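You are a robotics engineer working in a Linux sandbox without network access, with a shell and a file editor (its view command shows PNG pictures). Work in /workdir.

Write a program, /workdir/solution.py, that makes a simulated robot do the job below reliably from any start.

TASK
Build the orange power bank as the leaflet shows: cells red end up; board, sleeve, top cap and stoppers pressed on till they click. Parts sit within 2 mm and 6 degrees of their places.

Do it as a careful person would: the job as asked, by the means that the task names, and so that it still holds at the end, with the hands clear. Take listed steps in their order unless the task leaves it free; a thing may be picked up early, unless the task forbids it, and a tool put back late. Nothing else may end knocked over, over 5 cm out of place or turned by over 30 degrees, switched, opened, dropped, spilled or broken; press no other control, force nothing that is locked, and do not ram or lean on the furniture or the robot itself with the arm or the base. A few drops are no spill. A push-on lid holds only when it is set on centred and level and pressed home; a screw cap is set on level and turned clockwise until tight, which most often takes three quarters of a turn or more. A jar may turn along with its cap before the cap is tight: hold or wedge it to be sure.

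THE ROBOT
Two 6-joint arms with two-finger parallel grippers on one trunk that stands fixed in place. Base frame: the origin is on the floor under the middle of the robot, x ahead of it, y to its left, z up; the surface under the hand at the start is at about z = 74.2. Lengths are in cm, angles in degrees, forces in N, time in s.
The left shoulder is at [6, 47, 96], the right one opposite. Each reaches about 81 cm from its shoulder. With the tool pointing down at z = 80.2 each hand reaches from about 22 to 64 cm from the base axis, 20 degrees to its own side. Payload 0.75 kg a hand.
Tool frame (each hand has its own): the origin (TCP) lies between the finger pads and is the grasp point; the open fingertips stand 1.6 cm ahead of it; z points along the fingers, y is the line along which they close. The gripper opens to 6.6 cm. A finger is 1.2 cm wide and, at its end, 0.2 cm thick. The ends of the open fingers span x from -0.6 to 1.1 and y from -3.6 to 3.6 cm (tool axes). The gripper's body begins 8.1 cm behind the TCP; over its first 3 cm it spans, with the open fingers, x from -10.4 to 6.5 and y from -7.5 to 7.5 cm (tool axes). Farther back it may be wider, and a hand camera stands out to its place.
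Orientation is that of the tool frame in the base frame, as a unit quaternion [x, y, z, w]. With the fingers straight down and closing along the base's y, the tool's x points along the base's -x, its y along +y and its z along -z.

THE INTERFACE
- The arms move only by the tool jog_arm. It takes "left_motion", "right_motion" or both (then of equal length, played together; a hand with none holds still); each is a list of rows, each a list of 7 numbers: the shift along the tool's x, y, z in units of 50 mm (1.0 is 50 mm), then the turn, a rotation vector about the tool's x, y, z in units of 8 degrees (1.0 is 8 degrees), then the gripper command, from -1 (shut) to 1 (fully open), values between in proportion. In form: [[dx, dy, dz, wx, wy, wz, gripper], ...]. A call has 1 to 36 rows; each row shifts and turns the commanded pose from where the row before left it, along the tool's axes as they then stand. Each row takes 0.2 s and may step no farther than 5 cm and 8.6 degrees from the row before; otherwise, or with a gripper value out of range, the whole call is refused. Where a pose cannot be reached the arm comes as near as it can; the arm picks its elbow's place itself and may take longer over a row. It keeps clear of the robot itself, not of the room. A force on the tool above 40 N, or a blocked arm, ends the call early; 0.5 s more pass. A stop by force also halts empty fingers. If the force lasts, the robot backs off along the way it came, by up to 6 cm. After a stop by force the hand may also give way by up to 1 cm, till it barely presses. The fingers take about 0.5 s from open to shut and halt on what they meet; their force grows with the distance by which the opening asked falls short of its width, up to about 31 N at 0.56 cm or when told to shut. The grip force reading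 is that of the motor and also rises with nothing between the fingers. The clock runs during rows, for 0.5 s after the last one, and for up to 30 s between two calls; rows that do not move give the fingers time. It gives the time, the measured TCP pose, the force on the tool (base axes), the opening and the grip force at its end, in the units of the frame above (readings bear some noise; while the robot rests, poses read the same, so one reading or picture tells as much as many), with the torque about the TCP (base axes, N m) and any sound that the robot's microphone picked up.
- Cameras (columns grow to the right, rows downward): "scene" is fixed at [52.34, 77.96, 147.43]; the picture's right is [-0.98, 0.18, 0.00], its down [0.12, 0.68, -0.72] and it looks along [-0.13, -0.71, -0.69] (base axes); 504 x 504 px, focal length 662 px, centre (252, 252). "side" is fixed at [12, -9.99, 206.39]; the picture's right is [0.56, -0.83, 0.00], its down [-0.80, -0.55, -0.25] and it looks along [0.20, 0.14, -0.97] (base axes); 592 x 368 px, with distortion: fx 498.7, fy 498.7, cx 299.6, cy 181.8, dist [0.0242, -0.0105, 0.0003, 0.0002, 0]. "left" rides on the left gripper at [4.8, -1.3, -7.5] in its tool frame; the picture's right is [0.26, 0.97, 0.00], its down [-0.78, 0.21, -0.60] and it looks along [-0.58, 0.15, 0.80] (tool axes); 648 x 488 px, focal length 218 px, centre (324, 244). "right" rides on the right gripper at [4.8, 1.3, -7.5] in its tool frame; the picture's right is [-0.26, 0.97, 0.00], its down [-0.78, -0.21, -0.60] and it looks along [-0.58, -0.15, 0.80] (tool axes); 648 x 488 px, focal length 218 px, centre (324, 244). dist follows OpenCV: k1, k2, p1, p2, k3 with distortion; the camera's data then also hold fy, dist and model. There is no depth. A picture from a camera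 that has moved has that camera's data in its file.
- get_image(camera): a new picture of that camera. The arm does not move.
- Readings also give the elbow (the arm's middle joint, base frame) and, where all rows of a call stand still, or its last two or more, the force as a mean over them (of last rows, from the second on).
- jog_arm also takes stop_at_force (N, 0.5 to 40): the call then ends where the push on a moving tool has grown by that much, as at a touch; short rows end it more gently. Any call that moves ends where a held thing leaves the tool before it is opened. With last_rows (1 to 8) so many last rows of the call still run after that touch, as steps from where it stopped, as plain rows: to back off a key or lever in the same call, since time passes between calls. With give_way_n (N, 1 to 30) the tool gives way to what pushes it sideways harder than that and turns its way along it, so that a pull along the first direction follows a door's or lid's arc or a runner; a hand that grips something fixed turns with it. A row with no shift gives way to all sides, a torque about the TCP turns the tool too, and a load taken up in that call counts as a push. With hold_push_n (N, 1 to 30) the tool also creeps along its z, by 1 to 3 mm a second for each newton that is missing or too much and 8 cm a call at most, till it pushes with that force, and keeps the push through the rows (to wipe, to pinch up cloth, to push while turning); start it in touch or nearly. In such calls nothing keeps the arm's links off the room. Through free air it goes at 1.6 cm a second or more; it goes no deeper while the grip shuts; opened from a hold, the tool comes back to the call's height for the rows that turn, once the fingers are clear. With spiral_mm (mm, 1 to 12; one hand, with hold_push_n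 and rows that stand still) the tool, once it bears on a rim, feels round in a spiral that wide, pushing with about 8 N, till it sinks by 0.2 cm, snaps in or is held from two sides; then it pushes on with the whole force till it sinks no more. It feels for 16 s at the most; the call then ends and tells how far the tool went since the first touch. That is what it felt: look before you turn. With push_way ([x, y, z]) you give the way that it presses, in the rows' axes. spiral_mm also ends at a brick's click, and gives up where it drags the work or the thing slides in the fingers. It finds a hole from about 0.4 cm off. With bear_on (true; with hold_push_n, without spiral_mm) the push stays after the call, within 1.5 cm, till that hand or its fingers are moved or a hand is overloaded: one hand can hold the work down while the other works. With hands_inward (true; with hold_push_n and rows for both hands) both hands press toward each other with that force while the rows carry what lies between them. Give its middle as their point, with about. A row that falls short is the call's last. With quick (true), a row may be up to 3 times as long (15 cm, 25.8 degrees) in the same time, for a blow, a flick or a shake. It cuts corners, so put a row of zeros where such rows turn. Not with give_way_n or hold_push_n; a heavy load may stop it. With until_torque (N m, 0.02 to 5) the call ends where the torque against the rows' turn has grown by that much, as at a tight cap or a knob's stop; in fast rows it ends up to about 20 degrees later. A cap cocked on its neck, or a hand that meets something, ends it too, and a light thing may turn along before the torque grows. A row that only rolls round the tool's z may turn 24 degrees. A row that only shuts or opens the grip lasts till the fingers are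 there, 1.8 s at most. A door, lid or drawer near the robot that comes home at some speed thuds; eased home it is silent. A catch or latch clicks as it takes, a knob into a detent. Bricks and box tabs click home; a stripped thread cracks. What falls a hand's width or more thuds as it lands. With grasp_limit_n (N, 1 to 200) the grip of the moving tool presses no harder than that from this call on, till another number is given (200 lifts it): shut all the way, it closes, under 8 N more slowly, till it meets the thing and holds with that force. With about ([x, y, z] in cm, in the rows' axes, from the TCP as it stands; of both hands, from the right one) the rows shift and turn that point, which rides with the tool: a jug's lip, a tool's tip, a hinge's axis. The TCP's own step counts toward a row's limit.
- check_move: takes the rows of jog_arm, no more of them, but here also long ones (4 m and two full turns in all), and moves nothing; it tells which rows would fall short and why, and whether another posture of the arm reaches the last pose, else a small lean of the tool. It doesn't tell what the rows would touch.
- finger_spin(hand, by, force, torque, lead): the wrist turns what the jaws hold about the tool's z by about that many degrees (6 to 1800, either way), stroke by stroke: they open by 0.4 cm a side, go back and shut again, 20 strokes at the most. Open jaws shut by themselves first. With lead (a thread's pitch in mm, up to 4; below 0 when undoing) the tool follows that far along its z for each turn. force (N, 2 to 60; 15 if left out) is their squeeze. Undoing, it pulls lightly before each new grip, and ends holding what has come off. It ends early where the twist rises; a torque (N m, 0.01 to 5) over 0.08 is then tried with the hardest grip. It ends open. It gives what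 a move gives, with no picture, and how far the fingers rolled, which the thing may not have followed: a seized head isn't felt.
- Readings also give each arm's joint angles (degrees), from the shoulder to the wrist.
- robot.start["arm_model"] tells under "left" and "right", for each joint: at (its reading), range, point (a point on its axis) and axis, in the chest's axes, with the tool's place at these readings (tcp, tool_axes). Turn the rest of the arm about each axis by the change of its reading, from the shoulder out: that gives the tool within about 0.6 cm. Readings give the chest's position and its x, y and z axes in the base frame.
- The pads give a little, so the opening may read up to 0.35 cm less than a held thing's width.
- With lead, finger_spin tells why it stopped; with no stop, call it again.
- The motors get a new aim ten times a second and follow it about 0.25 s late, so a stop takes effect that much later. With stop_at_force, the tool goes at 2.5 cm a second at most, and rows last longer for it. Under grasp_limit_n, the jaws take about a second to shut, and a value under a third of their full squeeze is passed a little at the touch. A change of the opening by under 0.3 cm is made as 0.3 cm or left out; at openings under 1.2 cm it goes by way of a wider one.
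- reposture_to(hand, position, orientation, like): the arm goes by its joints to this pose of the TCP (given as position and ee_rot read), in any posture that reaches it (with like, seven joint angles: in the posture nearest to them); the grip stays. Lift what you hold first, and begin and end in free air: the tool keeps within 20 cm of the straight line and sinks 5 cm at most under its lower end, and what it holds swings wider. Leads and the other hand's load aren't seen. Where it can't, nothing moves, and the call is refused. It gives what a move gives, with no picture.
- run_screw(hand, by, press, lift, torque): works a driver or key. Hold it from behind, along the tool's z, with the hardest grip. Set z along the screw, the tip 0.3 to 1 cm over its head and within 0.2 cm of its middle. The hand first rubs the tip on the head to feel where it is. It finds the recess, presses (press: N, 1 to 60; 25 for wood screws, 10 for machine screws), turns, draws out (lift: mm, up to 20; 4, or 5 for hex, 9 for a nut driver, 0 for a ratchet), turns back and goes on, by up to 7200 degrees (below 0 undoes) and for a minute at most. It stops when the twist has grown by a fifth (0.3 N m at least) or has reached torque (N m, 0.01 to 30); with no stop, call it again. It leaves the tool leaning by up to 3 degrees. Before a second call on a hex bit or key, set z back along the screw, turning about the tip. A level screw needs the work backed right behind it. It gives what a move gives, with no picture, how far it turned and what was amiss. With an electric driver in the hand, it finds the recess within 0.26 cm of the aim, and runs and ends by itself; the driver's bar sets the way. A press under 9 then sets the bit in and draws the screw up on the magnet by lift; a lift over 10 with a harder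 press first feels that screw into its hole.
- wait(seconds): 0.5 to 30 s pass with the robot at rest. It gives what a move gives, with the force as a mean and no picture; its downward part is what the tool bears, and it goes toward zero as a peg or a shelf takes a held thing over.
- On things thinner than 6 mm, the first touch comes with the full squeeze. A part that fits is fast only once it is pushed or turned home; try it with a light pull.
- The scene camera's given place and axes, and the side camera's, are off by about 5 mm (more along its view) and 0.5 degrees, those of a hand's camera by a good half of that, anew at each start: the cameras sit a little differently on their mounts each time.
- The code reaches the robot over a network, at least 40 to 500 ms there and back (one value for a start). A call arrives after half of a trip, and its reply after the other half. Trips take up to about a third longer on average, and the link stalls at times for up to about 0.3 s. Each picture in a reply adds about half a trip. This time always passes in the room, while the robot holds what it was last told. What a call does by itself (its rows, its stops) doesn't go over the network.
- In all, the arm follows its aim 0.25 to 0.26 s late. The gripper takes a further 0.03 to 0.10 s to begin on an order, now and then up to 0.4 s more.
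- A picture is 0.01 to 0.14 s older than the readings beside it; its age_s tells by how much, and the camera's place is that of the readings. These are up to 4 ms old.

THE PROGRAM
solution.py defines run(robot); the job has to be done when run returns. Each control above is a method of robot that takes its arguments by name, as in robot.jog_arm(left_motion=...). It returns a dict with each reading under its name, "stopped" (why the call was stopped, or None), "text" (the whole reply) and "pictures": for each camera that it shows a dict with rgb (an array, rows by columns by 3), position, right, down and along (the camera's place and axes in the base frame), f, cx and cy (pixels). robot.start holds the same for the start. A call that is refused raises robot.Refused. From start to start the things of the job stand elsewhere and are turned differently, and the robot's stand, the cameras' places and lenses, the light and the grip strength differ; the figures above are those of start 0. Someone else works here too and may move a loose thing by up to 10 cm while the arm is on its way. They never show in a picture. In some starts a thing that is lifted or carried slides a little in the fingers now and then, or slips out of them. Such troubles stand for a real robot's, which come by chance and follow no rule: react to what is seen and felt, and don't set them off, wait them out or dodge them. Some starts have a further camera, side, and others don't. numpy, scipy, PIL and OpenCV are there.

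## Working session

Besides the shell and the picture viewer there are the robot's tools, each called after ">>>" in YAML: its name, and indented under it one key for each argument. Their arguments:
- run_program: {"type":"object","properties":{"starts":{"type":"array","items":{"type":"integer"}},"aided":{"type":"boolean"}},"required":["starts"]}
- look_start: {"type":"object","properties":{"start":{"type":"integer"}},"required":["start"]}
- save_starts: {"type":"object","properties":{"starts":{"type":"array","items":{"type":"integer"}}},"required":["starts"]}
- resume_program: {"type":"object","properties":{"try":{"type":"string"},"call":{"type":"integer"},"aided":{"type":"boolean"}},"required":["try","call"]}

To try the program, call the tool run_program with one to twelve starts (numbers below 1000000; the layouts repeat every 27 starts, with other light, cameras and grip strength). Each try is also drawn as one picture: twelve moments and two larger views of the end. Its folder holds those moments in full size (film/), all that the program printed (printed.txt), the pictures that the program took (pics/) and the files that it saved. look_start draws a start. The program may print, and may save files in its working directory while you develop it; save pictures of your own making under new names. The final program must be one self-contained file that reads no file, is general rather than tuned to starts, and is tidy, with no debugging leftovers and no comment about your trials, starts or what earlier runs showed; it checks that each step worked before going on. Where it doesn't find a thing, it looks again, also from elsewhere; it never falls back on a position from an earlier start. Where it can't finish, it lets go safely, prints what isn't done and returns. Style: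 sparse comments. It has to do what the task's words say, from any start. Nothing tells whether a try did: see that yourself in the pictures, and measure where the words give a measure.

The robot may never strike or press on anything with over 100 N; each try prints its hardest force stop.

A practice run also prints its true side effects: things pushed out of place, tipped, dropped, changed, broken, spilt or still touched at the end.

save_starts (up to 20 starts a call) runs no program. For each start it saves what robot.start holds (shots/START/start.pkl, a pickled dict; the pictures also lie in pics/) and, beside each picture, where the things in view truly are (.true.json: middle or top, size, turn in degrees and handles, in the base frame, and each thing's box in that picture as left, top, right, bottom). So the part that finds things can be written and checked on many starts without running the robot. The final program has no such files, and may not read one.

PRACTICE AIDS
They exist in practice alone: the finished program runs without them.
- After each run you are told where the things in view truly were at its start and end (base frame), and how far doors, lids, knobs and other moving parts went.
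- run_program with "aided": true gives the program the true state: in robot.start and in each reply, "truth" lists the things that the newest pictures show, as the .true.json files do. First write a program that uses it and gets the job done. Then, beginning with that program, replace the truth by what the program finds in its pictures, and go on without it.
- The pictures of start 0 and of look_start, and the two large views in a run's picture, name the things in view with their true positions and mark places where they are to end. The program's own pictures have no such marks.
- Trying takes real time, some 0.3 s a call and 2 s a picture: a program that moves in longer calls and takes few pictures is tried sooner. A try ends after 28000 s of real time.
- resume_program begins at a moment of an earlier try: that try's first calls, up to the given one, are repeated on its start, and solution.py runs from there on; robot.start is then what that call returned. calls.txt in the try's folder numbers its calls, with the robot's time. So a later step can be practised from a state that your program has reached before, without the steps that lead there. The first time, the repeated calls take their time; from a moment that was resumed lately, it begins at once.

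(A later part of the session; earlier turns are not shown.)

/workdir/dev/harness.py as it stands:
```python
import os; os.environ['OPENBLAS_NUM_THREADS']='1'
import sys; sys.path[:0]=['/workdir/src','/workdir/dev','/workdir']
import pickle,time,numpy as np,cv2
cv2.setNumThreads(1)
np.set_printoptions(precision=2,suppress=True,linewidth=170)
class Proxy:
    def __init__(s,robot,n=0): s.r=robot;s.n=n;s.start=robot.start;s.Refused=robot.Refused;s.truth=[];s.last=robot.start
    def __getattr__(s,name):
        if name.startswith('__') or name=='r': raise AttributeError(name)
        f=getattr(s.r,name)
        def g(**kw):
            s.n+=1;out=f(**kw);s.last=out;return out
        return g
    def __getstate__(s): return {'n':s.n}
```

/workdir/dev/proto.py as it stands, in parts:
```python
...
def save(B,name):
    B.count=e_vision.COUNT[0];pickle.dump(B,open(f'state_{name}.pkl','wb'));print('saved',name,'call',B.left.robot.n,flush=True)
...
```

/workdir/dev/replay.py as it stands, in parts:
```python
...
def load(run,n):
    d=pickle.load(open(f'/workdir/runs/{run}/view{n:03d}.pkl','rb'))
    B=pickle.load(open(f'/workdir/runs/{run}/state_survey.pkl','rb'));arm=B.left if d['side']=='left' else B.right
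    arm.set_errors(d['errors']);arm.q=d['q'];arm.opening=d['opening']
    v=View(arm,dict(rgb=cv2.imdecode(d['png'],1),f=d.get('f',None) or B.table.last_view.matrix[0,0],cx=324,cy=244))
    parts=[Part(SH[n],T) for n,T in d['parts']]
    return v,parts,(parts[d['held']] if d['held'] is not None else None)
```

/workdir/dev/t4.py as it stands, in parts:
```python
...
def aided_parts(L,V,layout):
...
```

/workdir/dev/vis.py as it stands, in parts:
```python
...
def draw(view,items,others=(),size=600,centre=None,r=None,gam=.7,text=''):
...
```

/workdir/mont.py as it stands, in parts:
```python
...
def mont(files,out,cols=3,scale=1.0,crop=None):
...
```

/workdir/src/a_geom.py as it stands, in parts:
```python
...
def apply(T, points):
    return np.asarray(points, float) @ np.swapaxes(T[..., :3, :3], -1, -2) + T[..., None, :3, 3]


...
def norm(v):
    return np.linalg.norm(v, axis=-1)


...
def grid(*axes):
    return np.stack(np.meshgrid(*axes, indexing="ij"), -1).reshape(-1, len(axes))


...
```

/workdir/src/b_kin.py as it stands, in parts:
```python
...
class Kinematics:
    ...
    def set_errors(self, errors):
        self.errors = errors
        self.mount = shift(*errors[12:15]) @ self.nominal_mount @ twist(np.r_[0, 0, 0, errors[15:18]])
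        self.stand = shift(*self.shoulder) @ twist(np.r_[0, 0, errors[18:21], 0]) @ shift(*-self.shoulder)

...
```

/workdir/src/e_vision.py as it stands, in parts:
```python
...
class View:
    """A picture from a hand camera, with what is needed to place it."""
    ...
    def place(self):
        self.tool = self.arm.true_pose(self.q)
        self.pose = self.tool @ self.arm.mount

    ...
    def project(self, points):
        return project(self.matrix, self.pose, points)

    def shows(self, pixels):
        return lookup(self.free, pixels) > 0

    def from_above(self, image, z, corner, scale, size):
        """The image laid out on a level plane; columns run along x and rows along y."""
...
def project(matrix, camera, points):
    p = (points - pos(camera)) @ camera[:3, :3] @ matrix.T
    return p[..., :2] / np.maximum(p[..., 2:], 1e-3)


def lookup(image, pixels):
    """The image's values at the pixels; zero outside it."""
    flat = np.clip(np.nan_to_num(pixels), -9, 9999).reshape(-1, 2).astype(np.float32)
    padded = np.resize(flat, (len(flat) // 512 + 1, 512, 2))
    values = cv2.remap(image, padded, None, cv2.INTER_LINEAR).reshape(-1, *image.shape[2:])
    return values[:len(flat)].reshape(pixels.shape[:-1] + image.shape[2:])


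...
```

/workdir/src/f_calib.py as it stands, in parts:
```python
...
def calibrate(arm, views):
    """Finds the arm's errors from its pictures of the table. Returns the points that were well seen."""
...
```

>>> run_program:
  starts: [27,29,31,33,34,36,40,42,48,49]
  aided: true

```text
start 27: the program ran to its end; ended at 86 s after 58 calls; force stops 0; side effects: none; picture: runs/023_start27/film.png
truly, at the start (base frame, cm): cell carrier middle [31.9, -4.6, 75.4], turned 33.0 degrees; lithium cell middle [55.4, 36.9, 77.4], turned 174.0 degrees; lithium cell middle [55.4, 26.2, 77.4], turned 161.0 degrees; lithium cell middle [55.2, 20.1, 77.4], turned 93.0 degrees; lithium cell middle [46.3, 39.5, 77.4], turned 140.0 degrees; lithium cell middle [30.8, 27.9, 77.4], turned 52.0 degrees; lithium cell middle [42.0, 20.9, 77.4], turned -39.0 degrees; contact frame middle [50.4, -1.7, 74.8], turned -148.0 degrees; charger board middle [28.3, 10.7, 75.5], turned -25.0 degrees; case sleeve middle [54.3, 9.3, 76.8], turned 95.0 degrees; top cap middle [42.5, 9.8, 74.7], turned 162.0 degrees; dust stopper middle [41.7, -3.8, 74.8], turned 25.0 degrees; dust stopper middle [56.0, 16.1, 74.8], turned -92.0 degrees; upper cover middle [28.5, -14.0, 74.7], turned -90.0 degrees; back shell middle [45.5, -14.5, 75.1], turned -90.0 degrees; flex cable middle [40.0, -24.0, 74.8], turned -90.0 degrees
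truly, at the end (base frame, cm): cell carrier middle [31.9, -4.6, 75.4], turned 33.0 degrees; lithium cell middle [55.4, 36.9, 77.4], turned 174.0 degrees; lithium cell middle [55.4, 26.2, 77.4], turned 161.0 degrees; lithium cell middle [55.2, 20.1, 77.4], turned 93.0 degrees; lithium cell middle [46.3, 39.5, 77.4], turned 140.0 degrees; lithium cell middle [30.8, 27.9, 77.4], turned 52.0 degrees; lithium cell middle [42.0, 20.9, 77.4], turned -39.0 degrees; contact frame middle [50.4, -1.7, 74.8], turned -148.0 degrees; charger board middle [28.3, 10.7, 75.5], turned -25.0 degrees; case sleeve middle [54.3, 9.3, 76.8], turned 95.0 degrees; top cap middle [42.5, 9.8, 74.7], turned 162.0 degrees; dust stopper middle [41.7, -3.8, 74.8], turned 25.0 degrees; dust stopper middle [56.0, 16.1, 74.8], turned -92.0 degrees; speaker box middle [28.5, -37.0, 75.2], turned -90.0 degrees; flex cable middle [40.0, -24.0, 74.8], turned -90.0 degrees; new battery middle [52.0, -23.5, 75.2], turned -90.0 degrees

start 29: the program ran to its end; ended at 46 s after 29 calls; force stops 0; side effects: none; picture: runs/023_start29/film.png
truly, at the start (base frame, cm): cell carrier middle [50.7, 20.3, 75.4], turned -93.0 degrees; lithium cell middle [61.0, 40.4, 77.4], turned -6.0 degrees; lithium cell middle [59.8, 35.0, 77.4], turned -157.0 degrees; lithium cell middle [61.8, 25.4, 77.4], turned -96.0 degrees; lithium cell middle [49.5, 51.3, 74.9], turned 2.0 degrees; lithium cell middle [33.4, 45.9, 77.4], turned 78.0 degrees; lithium cell middle [42.8, 15.4, 77.4], turned 11.0 degrees; contact frame middle [33.8, 27.5, 74.8], turned -63.0 degrees; charger board middle [62.2, 17.0, 75.0], turned -151.0 degrees; case sleeve middle [54.9, 1.6, 76.8], turned -77.0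 degrees; top cap middle [36.1, 39.4, 74.7], turned -23.0 degrees; dust stopper middle [54.9, 43.8, 74.8], turned -125.0 degrees; dust stopper middle [43.8, 20.5, 74.8], turned 59.0 degrees; upper cover middle [33.5, -9.0, 74.7], turned -90.0 degrees; lower cover middle [33.5, -19.0, 74.7], turned -90.0 degrees; back shell middle [50.5, -9.5, 75.1], turned -90.0 degrees
truly, at the end (base frame, cm): cell carrier middle [50.7, 20.3, 75.4], turned -93.0 degrees; lithium cell middle [61.0, 40.4, 77.4], turned -6.0 degrees; lithium cell middle [59.8, 35.0, 77.4], turned -157.0 degrees; lithium cell middle [61.8, 25.4, 77.4], turned -96.0 degrees; lithium cell middle [49.5, 51.3, 74.9], turned 2.0 degrees; lithium cell middle [33.4, 45.9, 77.4], turned 78.0 degrees; lithium cell middle [42.8, 15.4, 77.4], turned 11.0 degrees; contact frame middle [33.8, 27.5, 74.8], turned -63.0 degrees; charger board middle [62.2, 17.0, 75.0], turned -151.0 degrees; case sleeve middle [54.9, 1.6, 76.8], turned -77.0 degrees; top cap middle [36.1, 39.4, 74.7], turned -23.0 degrees; dust stopper middle [54.9, 43.8, 74.8], turned -125.0 degrees; dust stopper middle [43.8, 20.5, 74.8], turned 59.0 degrees; speaker box middle [33.5, -32.0, 75.2], turned -90.0 degrees; camera window middle [33.0, -26.0, 75.1], turned -90.0 degrees; lower cover middle [33.5, -19.0, 74.7], turned -90.0 degrees

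start 31: the program ran to its end; ended at 91 s after 58 calls; force stops 0; side effects: none; picture: runs/023_start31/film.png
truly, at the start (base frame, cm): cell carrier middle [53.9, -3.7, 75.4], turned -165.0 degrees; lithium cell middle [49.2, 37.9, 77.4], turned 5.0 degrees; lithium cell middle [46.7, 20.9, 77.4], turned 171.0 degrees; lithium cell middle [44.6, 13.6, 77.4], turned 169.0 degrees; lithium cell middle [42.4, 39.4, 77.4], turned -149.0 degrees; lithium cell middle [31.7, 23.0, 77.4], turned 95.0 degrees; lithium cell middle [27.6, 22.7, 77.4], turned -57.0 degrees; contact frame middle [34.9, -4.7, 74.8], turned -167.0 degrees; charger board middle [45.1, 6.9, 75.0], turned -131.0 degrees; case sleeve middle [57.8, 19.4, 76.8], turned -120.0 degrees; top cap middle [27.7, 31.7, 74.7], turned 133.0 degrees; dust stopper middle [43.3, 0.8, 74.8], turned 152.0 degrees; dust stopper middle [59.1, 7.5, 74.7], turned 89.0 degrees; upper cover middle [28.5, -14.0, 74.7], turned -90.0 degrees; lower cover middle [28.5, -24.0, 74.7], turned -90.0 degrees; back shell middle [45.5, -14.5, 75.1], turned -90.0 degrees
truly, at the end (base frame, cm): cell carrier middle [53.9, -3.7, 75.4], turned -165.0 degrees; lithium cell middle [49.2, 37.9, 77.4], turned 5.0 degrees; lithium cell middle [46.7, 20.9, 77.4], turned 171.0 degrees; lithium cell middle [44.6, 13.6, 77.4], turned 169.0 degrees; lithium cell middle [42.4, 39.4, 77.4], turned -149.0 degrees; lithium cell middle [31.7, 23.0, 77.4], turned 95.0 degrees; lithium cell middle [27.6, 22.7, 77.4], turned -57.0 degrees; contact frame middle [34.9, -4.7, 74.8], turned -167.0 degrees; charger board middle [45.1, 6.9, 75.0], turned -131.0 degrees; case sleeve middle [57.8, 19.4, 76.8], turned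 -120.0 degrees; top cap middle [27.7, 31.7, 74.7], turned 133.0 degrees; dust stopper middle [43.3, 0.8, 74.8], turned 152.0 degrees; dust stopper middle [59.1, 7.5, 74.7], turned 89.0 degrees; flex cable middle [40.0, -24.0, 74.8], turned -90.0 degrees; new battery middle [52.0, -23.5, 75.2], turned -90.0 degrees; leaflet middle [71.9, -34.0, 87.3], turned -90.0 degrees

start 33: the program ran to its end; ended at 43 s after 29 calls; force stops 0; side effects: none; picture: runs/023_start33/film.png
truly, at the start (base frame, cm): cell carrier middle [45.9, 17.2, 75.4], turned -125.0 degrees; lithium cell middle [61.4, 46.5, 74.9], turned 178.0 degrees; lithium cell middle [54.2, 19.2, 77.4], turned -70.0 degrees; lithium cell middle [49.1, 4.3, 77.4], turned -38.0 degrees; lithium cell middle [35.2, 26.5, 77.4], turned 27.0 degrees; lithium cell middle [36.8, 22.0, 77.4], turned 106.0 degrees; lithium cell middle [30.7, 22.7, 77.4], turned 177.0 degrees; contact frame middle [42.4, 1.8, 74.8], turned -73.0 degrees; charger board middle [42.6, -6.7, 75.0], turned -154.0 degrees; case sleeve middle [57.3, 2.9, 76.8], turned 89.0 degrees; top cap middle [38.2, 34.2, 74.7], turned -176.0 degrees; dust stopper middle [29.1, 2.5, 74.8], turned -42.0 degrees; dust stopper middle [57.5, 14.2, 74.8], turned -80.0 degrees; upper cover middle [33.5, -14.0, 74.7], turned -90.0 degrees; back shell middle [50.5, -14.5, 75.1], turned -90.0 degrees; lower cover middle [33.5, -24.0, 74.7], turned -90.0 degrees
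truly, at the end (base frame, cm): cell carrier middle [45.9, 17.2, 75.4], turned -125.0 degrees; lithium cell middle [61.4, 46.5, 74.9], turned 178.0 degrees; lithium cell middle [54.2, 19.2, 77.4], turned -70.0 degrees; lithium cell middle [49.1, 4.3, 77.4], turned -38.0 degrees; lithium cell middle [35.2, 26.5, 77.4], turned 27.0 degrees; lithium cell middle [36.8, 22.0, 77.4], turned 106.0 degrees; lithium cell middle [30.7, 22.7, 77.4], turned 177.0 degrees; contact frame middle [42.4, 1.8, 74.8], turned -73.0 degrees; charger board middle [42.6, -6.7, 75.0], turned -154.0 degrees; case sleeve middle [57.3, 2.9, 76.8], turned 89.0 degrees; top cap middle [38.2, 34.2, 74.7], turned -176.0 degrees; dust stopper middle [29.1, 2.5, 74.8], turned -42.0 degrees; dust stopper middle [57.5, 14.2, 74.8], turned -80.0 degrees; speaker box middle [33.5, -37.0, 75.2], turned -90.0 degrees; camera window middle [33.0, -31.0, 75.1], turned -90.0 degrees; lower cover middle [33.5, -24.0, 74.7], turned -90.0 degrees

start 34: the program ran to its end; ended at 49 s after 29 calls; force stops 0; side effects: none; picture: runs/023_start34/film.png
truly, at the start (base frame, cm): cell carrier middle [33.2, 33.3, 75.4], turned -108.0 degrees; lithium cell middle [45.7, 38.6, 77.4], turned 68.0 degrees; lithium cell middle [47.0, 29.5, 77.4], turned -50.0 degrees; lithium cell middle [57.2, 22.2, 77.4], turned 4.0 degrees; lithium cell middle [34.9, 41.9, 77.4], turned 92.0 degrees; lithium cell middle [34.6, 21.3, 77.4], turned 81.0 degrees; lithium cell middle [26.5, 16.6, 77.4], turned 38.0 degrees; contact frame middle [42.5, 18.4, 74.8], turned -88.0 degrees; charger board middle [41.4, 8.8, 75.0], turned -170.0 degrees; case sleeve middle [44.0, -1.3, 76.8], turned -105.0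 degrees; top cap middle [55.9, 35.2, 74.7], turned 76.0 degrees; dust stopper middle [46.9, 6.0, 74.8], turned 32.0 degrees; dust stopper middle [59.4, 6.0, 74.5], turned -9.0 degrees; upper cover middle [28.5, -14.0, 74.7], turned -90.0 degrees; back shell middle [45.5, -14.5, 75.1], turned -90.0 degrees; flex cable middle [40.0, -24.0, 74.8], turned -90.0 degrees
truly, at the end (base frame, cm): cell carrier middle [33.2, 33.3, 75.4], turned -108.0 degrees; lithium cell middle [45.7, 38.6, 77.4], turned 68.0 degrees; lithium cell middle [47.0, 29.5, 77.4], turned -50.0 degrees; lithium cell middle [57.2, 22.2, 77.4], turned 4.0 degrees; lithium cell middle [34.9, 41.9, 77.4], turned 92.0 degrees; lithium cell middle [34.6, 21.3, 77.4], turned 81.0 degrees; lithium cell middle [26.5, 16.6, 77.4], turned 38.0 degrees; contact frame middle [42.5, 18.4, 74.8], turned -88.0 degrees; charger board middle [41.4, 8.8, 75.0], turned -170.0 degrees; case sleeve middle [44.0, -1.3, 76.8], turned -105.0 degrees; top cap middle [55.9, 35.2, 74.7], turned 76.0 degrees; dust stopper middle [46.9, 6.0, 74.8], turned 32.0 degrees; dust stopper middle [59.4, 6.0, 74.5], turned -9.0 degrees; speaker box middle [28.5, -37.0, 75.2], turned -90.0 degrees; camera window middle [28.0, -31.0, 75.1], turned -90.0 degrees; lower cover middle [28.5, -24.0, 74.7], turned -90.0 degrees

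start 36: the program ran to its end; ended at 44 s after 29 calls; force stops 0; side effects: none; picture: runs/023_start36/film.png
truly, at the start (base frame, cm): cell carrier middle [35.0, 24.9, 75.4], turned -171.0 degrees; lithium cell middle [33.8, 39.0, 77.4], turned 94.0 degrees; lithium cell middle [53.0, 24.1, 77.4], turned -75.0 degrees; lithium cell middle [50.4, 31.1, 77.4], turned 77.0 degrees; lithium cell middle [34.3, 34.0, 77.4], turned -108.0 degrees; lithium cell middle [27.1, 21.3, 77.4], turned 103.0 degrees; lithium cell middle [31.5, 8.5, 77.4], turned 42.0 degrees; contact frame middle [51.9, 7.3, 74.8], turned 38.0 degrees; charger board middle [52.5, -2.4, 75.0], turned 170.0 degrees; case sleeve middle [39.5, -2.3, 76.8], turned -40.0 degrees; top cap middle [58.9, 40.8, 74.6], turned -81.0 degrees; dust stopper middle [53.9, 19.0, 74.8], turned -10.0 degrees; dust stopper middle [23.7, 34.4, 74.8], turned 16.0 degrees; upper cover middle [28.5, -14.0, 74.7], turned -90.0 degrees; back shell middle [45.5, -14.5, 75.1], turned -90.0 degrees; flex cable middle [40.0, -24.0, 74.8], turned -90.0 degrees
truly, at the end (base frame, cm): cell carrier middle [35.0, 24.9, 75.4], turned -171.0 degrees; lithium cell middle [33.8, 39.0, 77.4], turned 94.0 degrees; lithium cell middle [53.0, 24.1, 77.4], turned -75.0 degrees; lithium cell middle [50.4, 31.1, 77.4], turned 77.0 degrees; lithium cell middle [34.3, 34.0, 77.4], turned -108.0 degrees; lithium cell middle [27.1, 21.3, 77.4], turned 103.0 degrees; lithium cell middle [31.5, 8.5, 77.4], turned 42.0 degrees; contact frame middle [51.9, 7.3, 74.8], turned 38.0 degrees; charger board middle [52.5, -2.4, 75.0], turned 170.0 degrees; case sleeve middle [39.5, -2.3, 76.8], turned -40.0 degrees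; top cap middle [58.9, 40.8, 74.6], turned -81.0 degrees; dust stopper middle [53.9, 19.0, 74.8], turned -10.0 degrees; dust stopper middle [23.7, 34.4, 74.8], turned 16.0 degrees; speaker box middle [28.5, -37.0, 75.2], turned -90.0 degrees; camera window middle [28.0, -31.0, 75.1], turned -90.0 degrees; lower cover middle [28.5, -24.0, 74.7], turned -90.0 degrees

start 40: the program ran to its end; ended at 50 s after 29 calls; force stops 0; side effects: none; picture: runs/023_start40/film.png
truly, at the start (base frame, cm): cell carrier middle [50.1, 12.2, 75.4], turned 14.0 degrees; lithium cell middle [47.0, 34.5, 77.4], turned -90.0 degrees; lithium cell middle [57.0, 28.9, 77.4], turned 108.0 degrees; lithium cell middle [43.3, 18.7, 77.4], turned -133.0 degrees; lithium cell middle [38.0, 37.0, 77.4], turned 179.0 degrees; lithium cell middle [35.8, 32.8, 77.4], turned 71.0 degrees; lithium cell middle [37.7, 21.6, 77.4], turned 87.0 degrees; contact frame middle [42.0, -0.1, 74.8], turned -103.0 degrees; charger board middle [30.6, -2.7, 75.4], turned -50.0 degrees; case sleeve middle [58.1, -2.3, 76.8], turned 61.0 degrees; top cap middle [29.0, 32.3, 74.7], turned -103.0 degrees; dust stopper middle [48.1, 2.1, 74.8], turned 65.0 degrees; dust stopper middle [43.1, 6.8, 74.8], turned -63.0 degrees; upper cover middle [28.5, -14.0, 74.7], turned -90.0 degrees; back shell middle [45.5, -14.5, 75.1], turned -90.0 degrees; flex cable middle [40.0, -24.0, 74.8], turned -90.0 degrees
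truly, at the end (base frame, cm): cell carrier middle [50.1, 12.2, 75.4], turned 14.0 degrees; lithium cell middle [47.0, 34.5, 77.4], turned -90.0 degrees; lithium cell middle [57.0, 28.9, 77.4], turned 108.0 degrees; lithium cell middle [43.3, 18.7, 77.4], turned -133.0 degrees; lithium cell middle [38.0, 37.0, 77.4], turned 179.0 degrees; lithium cell middle [35.8, 32.8, 77.4], turned 71.0 degrees; lithium cell middle [37.7, 21.6, 77.4], turned 87.0 degrees; contact frame middle [42.0, -0.1, 74.8], turned -103.0 degrees; charger board middle [30.6, -2.7, 75.4], turned -50.0 degrees; case sleeve middle [58.1, -2.3, 76.8], turned 61.0 degrees; top cap middle [29.0, 32.3, 74.7], turned -103.0 degrees; dust stopper middle [48.1, 2.1, 74.8], turned 65.0 degrees; dust stopper middle [43.1, 6.8, 74.8], turned -63.0 degrees; leaflet middle [72.4, 29.3, 87.3], turned -95.0 degrees; speaker box middle [28.5, -37.0, 75.2], turned -90.0 degrees; camera window middle [28.0, -31.0, 75.1], turned -90.0 degrees

start 42: the program ran to its end; ended at 42 s after 29 calls; force stops 0; side effects: none; picture: runs/023_start42/film.png
truly, at the start (base frame, cm): cell carrier middle [32.7, 8.7, 75.4], turned 60.0 degrees; lithium cell middle [48.8, 43.7, 77.4], turned 73.0 degrees; lithium cell middle [52.4, 35.3, 77.4], turned 110.0 degrees; lithium cell middle [42.0, -2.8, 77.4], turned 166.0 degrees; lithium cell middle [34.8, 43.0, 77.4], turned -24.0 degrees; lithium cell middle [36.0, 34.5, 77.4], turned 70.0 degrees; lithium cell middle [37.1, 20.5, 77.4], turned 58.0 degrees; contact frame middle [20.9, -0.6, 74.8], turned -169.0 degrees; charger board middle [48.8, 23.4, 75.0], turned 144.0 degrees; case sleeve middle [47.3, 3.3, 76.8], turned -95.0 degrees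; top cap middle [22.7, 32.6, 74.7], turned -66.0 degrees; dust stopper middle [41.3, 20.5, 74.8], turned 45.0 degrees; dust stopper middle [33.1, 26.8, 74.8], turned 34.0 degrees; back shell middle [40.5, -9.5, 75.1], turned -90.0 degrees; upper cover middle [23.5, -9.0, 74.7], turned -90.0 degrees; flex cable middle [35.0, -19.0, 74.8], turned -90.0 degrees
truly, at the end (base frame, cm): cell carrier middle [32.7, 8.7, 75.4], turned 60.0 degrees; lithium cell middle [48.8, 43.7, 77.4], turned 73.0 degrees; lithium cell middle [52.4, 35.3, 77.4], turned 110.0 degrees; lithium cell middle [42.0, -2.8, 77.4], turned 166.0 degrees; lithium cell middle [34.8, 43.0, 77.4], turned -24.0 degrees; lithium cell middle [36.0, 34.5, 77.4], turned 70.0 degrees; lithium cell middle [37.1, 20.5, 77.4], turned 58.0 degrees; contact frame middle [20.9, -0.6, 74.8], turned -169.0 degrees; charger board middle [48.8, 23.4, 75.0], turned 144.0 degrees; case sleeve middle [47.3, 3.3, 76.8], turned -95.0 degrees; top cap middle [22.7, 32.6, 74.7], turned -66.0 degrees; dust stopper middle [41.3, 20.5, 74.8], turned 45.0 degrees; dust stopper middle [33.1, 26.8, 74.8], turned 34.0 degrees; leaflet middle [68.4, 22.7, 87.3], turned -84.0 degrees; speaker box middle [23.5, -32.0, 75.2], turned -90.0 degrees; camera window middle [23.0, -26.0, 75.1], turned -90.0 degrees

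start 48: the program ran to its end; ended at 95 s after 58 calls; force stops 0; side effects: none; picture: runs/023_start48/film.png
truly, at the start (base frame, cm): cell carrier middle [47.1, 6.2, 75.4], turned -58.0 degrees; lithium cell middle [43.7, 38.0, 77.4], turned 88.0 degrees; lithium cell middle [47.0, 29.5, 77.4], turned -50.0 degrees; lithium cell middle [46.4, -6.2, 77.4], turned -138.0 degrees; lithium cell middle [38.0, 30.0, 77.4], turned -34.0 degrees; lithium cell middle [37.1, 21.8, 77.4], turned 162.0 degrees; lithium cell middle [26.7, 34.5, 77.4], turned 6.0 degrees; contact frame middle [37.4, -3.1, 74.8], turned 174.0 degrees; charger board middle [57.4, 4.0, 75.0], turned -17.0 degrees; case sleeve middle [55.8, 34.7, 76.8], turned -77.0 degrees; top cap middle [26.9, 22.2, 74.7], turned 91.0 degrees; dust stopper middle [36.9, 5.1, 74.8], turned -152.0 degrees; dust stopper middle [58.8, -2.0, 74.7], turned 0.0 degrees; upper cover middle [28.5, -14.0, 74.7], turned -90.0 degrees; back shell middle [45.5, -14.5, 75.1], turned -90.0 degrees; lower cover middle [28.5, -24.0, 74.7], turned -90.0 degrees
truly, at the end (base frame, cm): cell carrier middle [47.1, 6.2, 75.4], turned -58.0 degrees; lithium cell middle [43.7, 38.0, 77.4], turned 88.0 degrees; lithium cell middle [47.0, 29.5, 77.4], turned -50.0 degrees; lithium cell middle [46.4, -6.2, 77.4], turned -138.0 degrees; lithium cell middle [38.0, 30.0, 77.4], turned -34.0 degrees; lithium cell middle [37.1, 21.8, 77.4], turned 162.0 degrees; lithium cell middle [26.7, 34.5, 77.4], turned 6.0 degrees; contact frame middle [37.4, -3.1, 74.8], turned 174.0 degrees; charger board middle [57.4, 4.0, 75.0], turned -17.0 degrees; case sleeve middle [55.8, 34.7, 76.8], turned -77.0 degrees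; top cap middle [26.9, 22.2, 74.7], turned 91.0 degrees; dust stopper middle [36.9, 5.1, 74.8], turned -152.0 degrees; dust stopper middle [58.8, -2.0, 74.7], turned 0.0 degrees; speaker box middle [28.5, -37.0, 75.2], turned -90.0 degrees; flex cable middle [40.0, -24.0, 74.8], turned -90.0 degrees; new battery middle [52.0, -23.5, 75.2], turned -90.0 degrees

start 49: the program ran to its end; ended at 92 s after 58 calls; force stops 0; side effects: none; picture: runs/023_start49/film.png
truly, at the start (base frame, cm): cell carrier middle [45.6, 7.3, 75.4], turned 7.0 degrees; lithium cell middle [48.0, 33.6, 77.4], turned -46.0 degrees; lithium cell middle [61.7, 33.3, 77.4], turned 147.0 degrees; lithium cell middle [49.8, 15.0, 77.4], turned -92.0 degrees; lithium cell middle [41.6, 41.6, 77.4], turned -27.0 degrees; lithium cell middle [54.7, 40.0, 77.4], turned 114.0 degrees; lithium cell middle [48.0, 28.4, 77.4], turned -76.0 degrees; contact frame middle [60.3, -4.5, 74.8], turned -20.0 degrees; charger board middle [56.1, 16.6, 75.0], turned 98.0 degrees; case sleeve middle [59.0, 5.1, 76.8], turned 59.0 degrees; top cap middle [39.6, 24.2, 74.7], turned 36.0 degrees; dust stopper middle [63.8, 15.9, 74.8], turned 62.0 degrees; dust stopper middle [48.3, -6.0, 74.8], turned -122.0 degrees; upper cover middle [38.5, -14.0, 74.7], turned -90.0 degrees; lower cover middle [38.5, -24.0, 74.7], turned -90.0 degrees; back shell middle [55.5, -14.5, 75.1], turned -90.0 degrees
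truly, at the end (base frame, cm): cell carrier middle [45.6, 7.3, 75.4], turned 7.0 degrees; lithium cell middle [48.0, 33.6, 77.4], turned -46.0 degrees; lithium cell middle [61.7, 33.3, 77.4], turned 147.0 degrees; lithium cell middle [49.8, 15.0, 77.4], turned -92.0 degrees; lithium cell middle [41.6, 41.6, 77.4], turned -27.0 degrees; lithium cell middle [54.7, 40.0, 77.4], turned 114.0 degrees; lithium cell middle [48.0, 28.4, 77.4], turned -76.0 degrees; contact frame middle [60.3, -4.5, 74.8], turned -20.0 degrees; charger board middle [56.1, 16.6, 75.0], turned 98.0 degrees; case sleeve middle [59.0, 5.1, 76.8], turned 59.0 degrees; top cap middle [39.6, 24.2, 74.7], turned 36.0 degrees; dust stopper middle [63.8, 15.9, 74.8], turned 62.0 degrees; dust stopper middle [48.3, -6.0, 74.8], turned -122.0 degrees; speaker box middle [38.5, -37.0, 75.2], turned -90.0 degrees; camera window middle [38.0, -31.0, 75.1], turned -90.0 degrees; flex cable middle [50.0, -24.0, 74.8], turned -90.0 degrees
```

```bash
cd /workdir; cat > dev/sv.py <<'E'
from vis import *
from f_calib import *
class FakeRobot:
    def __init__(s,start): s.start=start
def load_sv(n,side='left'):
    d=pickle.load(open(f'/workdir/dev/sv_{n}.pkl','rb'));A=Arm(FakeRobot(d['start']),side);V=[]
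    for q,png,f in d[side]:
        A.q=q;V.append(View(A,dict(rgb=cv2.imdecode(png,1),f=f,cx=324,cy=244)))
    c=f'/workdir/dev/sv_{n}_{side}.npy'
    if os.path.exists(c) and len(np.load(c))==len(A.errors):
        A.set_errors(np.load(c))
        for v in V: v.place()
    else:
        calibrate(A,V);np.save(c,A.errors);print(n,side,A.cal_info[:2])
    return A,V
NS=[27,29,31,33,34,36,40,42,48,49]
if __name__=='__main__':
    ims=[]
    for n in NS:
        A,V=load_sv(n)
        F=[v.from_above(v.rgb,MAT_Z+.5,(14,-16),.15,(380,490)) for v in V]
        a=np.array([np.where(s[...,None],f,np.nan) for f,s,_ in F]);m=np.nan_to_num(np.nanmedian(a,0)).astype(np.uint8)
        ims.append(np.ascontiguousarray(m[::-1,:,::-1]))
    mont(ims,'v/m.png',5)
    for n in(27,31,48,49): load_sv(n,'right')
E
python3 dev/sv.py 2>&1 | grep -v -i warn
```

```text
27 left (array([0.23, 0.6 ]), 198)
29 left (array([0.28, 0.85]), 267)
31 left (array([0.24, 0.77]), 197)
33 left (array([0.28, 0.91]), 267)
34 left (array([0.26, 0.76]), 196)
36 left (array([0.33, 0.99]), 234)
40 left (array([0.22, 0.64]), 240)
42 left (array([0.22, 0.57]), 297)
48 left (array([0.25, 0.66]), 283)
49 left (array([0.27, 0.8 ]), 241)
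27 right (array([0.24, 0.51]), 398)
31 right (array([0.28, 0.69]), 356)
48 right (array([0.24, 0.52]), 273)
49 right (array([0.23, 0.47]), 234)
```

View /workdir/v/m.png

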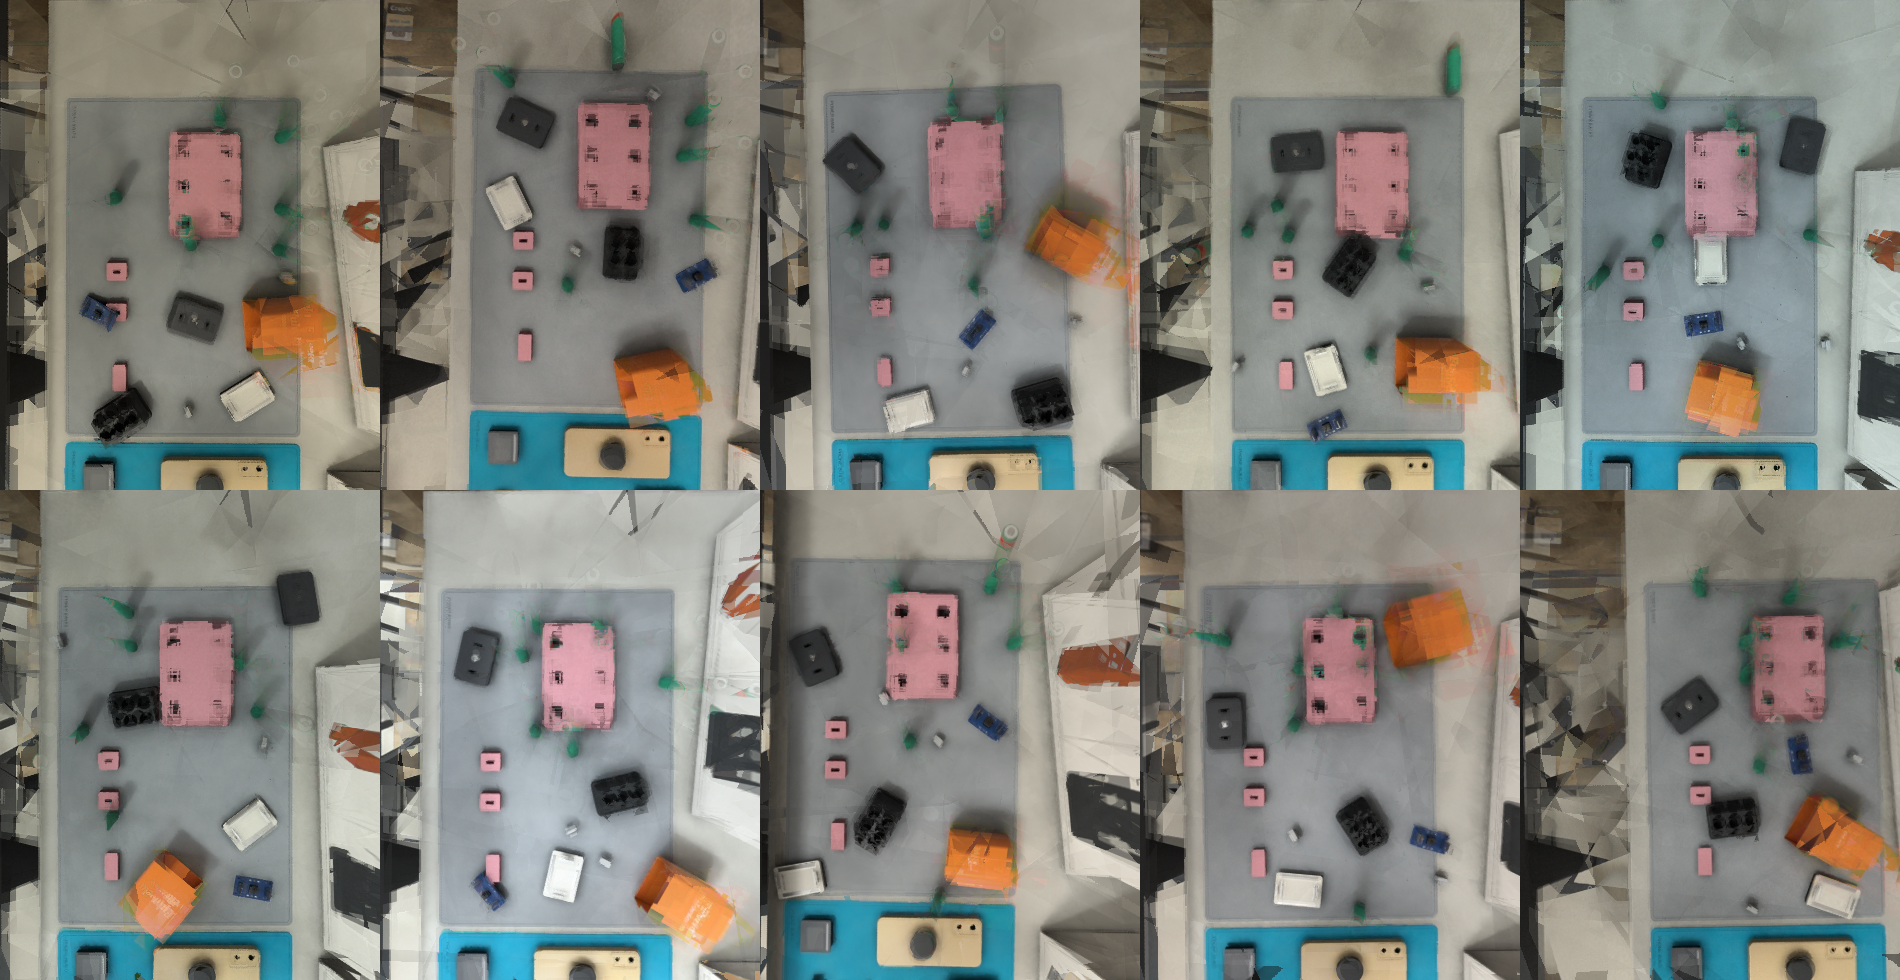

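```bash
cd /workdir; cat > dev/d1.py <<'E'
from sv import *
from t4 import aided_parts
import warnings;warnings.simplefilter('ignore')
ims=[];S=[]
def fused(V,z,c,sc,n):
    F=[v.from_above(v.rgb,z,np.array(c)-sc*n/2,sc,(n,n)) for v in V]
    a=np.array([np.where(s[...,None],f,np.nan) for f,s,_ in F]);return np.nan_to_num(np.nanmean(a,0)).astype(np.uint8)[...,::-1].copy()
for n in NS:
    A,V=load_sv(n);P,_=aided_parts(A,V,n);pickle.dump((A.errors,[(p.shape.name,p.pose) for p in P]),open(f'dev/gt_{n}.pkl','wb'))
    for p in P[-2:]:
        ims.append(fused(V,pos(p.middle)[2]+.55,pos(p.middle)[:2],.035,180))
    s=P[9];T=s.pose
    G=grid(np.linspace(8.7,0,209),np.linspace(-3.7,3.7,180));pts=apply(T,np.c_[G[:,1],np.full(len(G),2.6*np.sign(T[2,1])),G[:,0]])
    a=np.array([np.where(v.shows(v.project(pts))[:,None],lookup(v.rgb,v.project(pts)),np.nan) for v in V]);S.append(np.nan_to_num(np.nanmedian(a,0)).reshape(209,180,3).astype(np.uint8)[...,::-1].copy())
    if n==27:
        for z in(1.5,1.8,2.1,2.4,2.7): S.append(cv2.resize(fused(V,MAT_Z+z,(45,30),.1,180),(180,209)))
        for z in(.5,.6,.7,.8,.9): S.append(cv2.resize(fused(V,MAT_Z+z,(31.5,17),.03,180),(180,209)))
mont(ims+S,'v/m.png',10)
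E
python3 dev/d1.py
```

```text
(no output)
```

View /workdir/v/m.png

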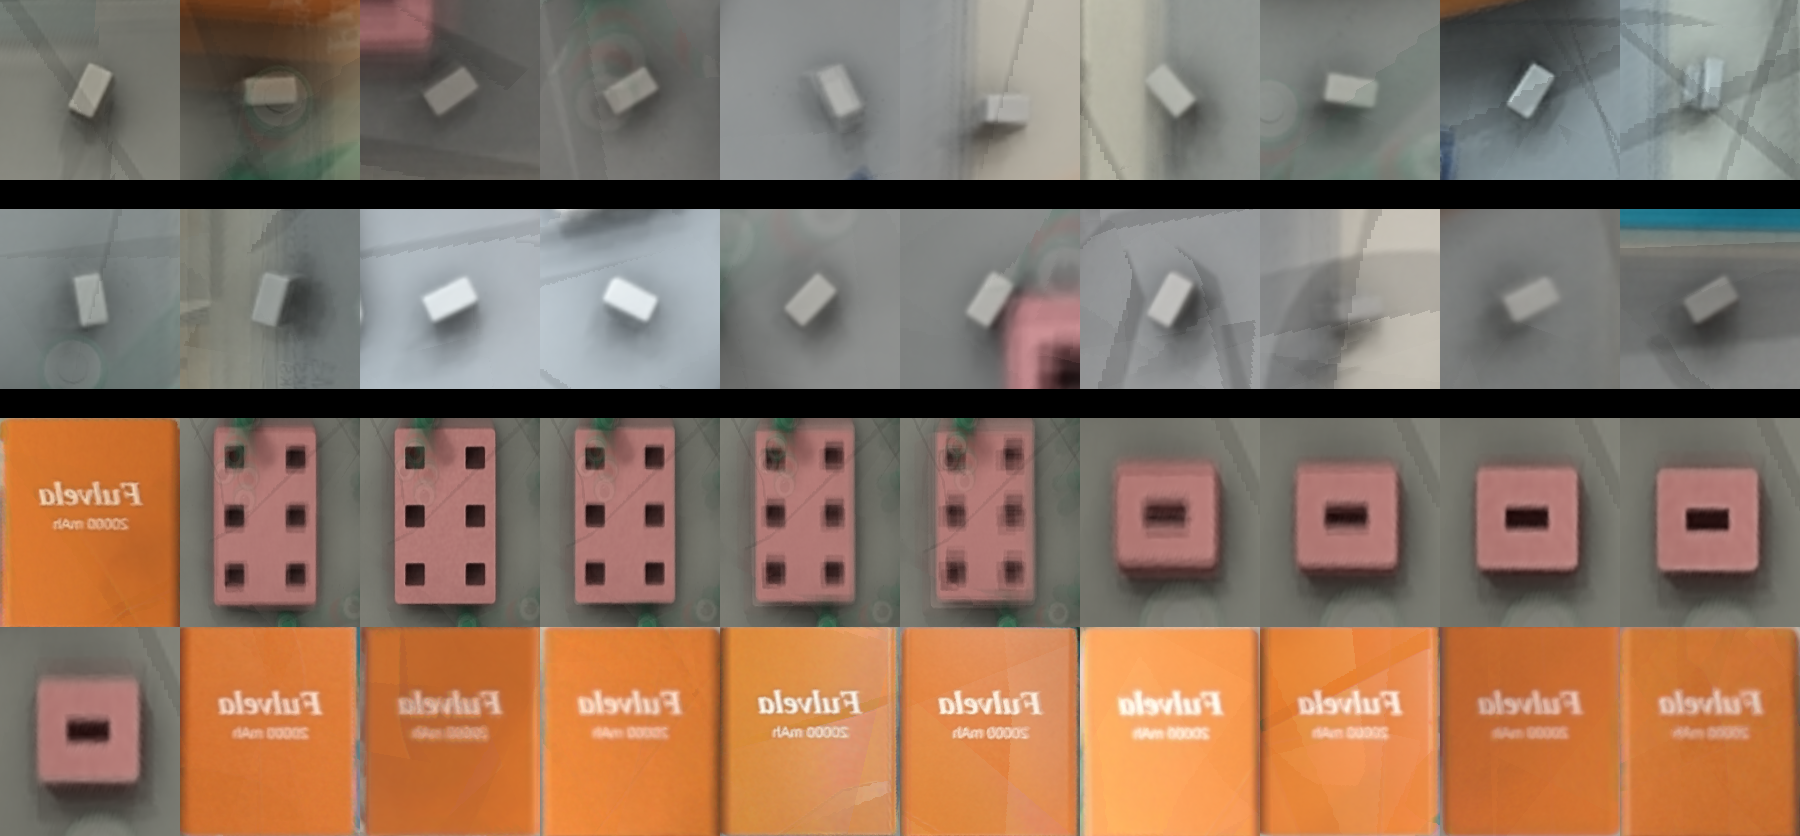

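```bash
cd /workdir; cat > dev/d2.py <<'E'
from sv import *
ims=[]
for n in (31,34,48,36):
    A,V=load_sv(n);E,P=pickle.load(open(f'dev/gt_{n}.pkl','rb'));A.set_errors(E);[v.place() for v in V]
    T=P[-1][1];c=apply(T,STOPPER.middle)[0];print(n,T)
    W=sorted([v for v in V if v.shows(v.project(c[None]))[0]],key=lambda v:norm(pos(v.pose)-c))
    print([int(norm(pos(v.pose)-c)) for v in W])
    for v in (W+W)[:6]:
        u=v.project(c[None])[0];ims.append(draw(v,[(STOPPER,T)] if len(ims)%6<2 else [],size=300,centre=u,r=22,gam=1))
mont(ims,'v/m.png',6)
E
python3 dev/d2.py
```

```text
31 [[-0.04 -1.   -0.   59.51]
 [ 1.   -0.04 -0.    8.52]
 [ 0.   -0.    1.   74.2 ]
 [ 0.    0.    0.    1.  ]]
[25, 26, 27, 28, 31, 33, 41, 48]
34 [[ 0.96 -0.15 -0.24 59.6 ]
 [-0.25 -0.05 -0.97  6.88]
 [ 0.14  0.99 -0.08 74.6 ]
 [ 0.    0.    0.    1.  ]]
[25, 26, 27, 29, 32, 34, 42, 49]
48 [[ 0.99  0.    0.12 58.68]
 [ 0.12  0.   -0.99 -0.64]
 [-0.    1.    0.   75.1 ]
 [ 0.    0.    0.    1.  ]]
[25, 27, 28, 29, 36, 39, 53]
36 [[ 0.96 -0.27 -0.   23.02]
 [ 0.27  0.96 -0.   34.38]
 [ 0.    0.    1.   74.2 ]
 [ 0.    0.    0.    1.  ]]
[21, 25, 30, 32, 35, 42]
```

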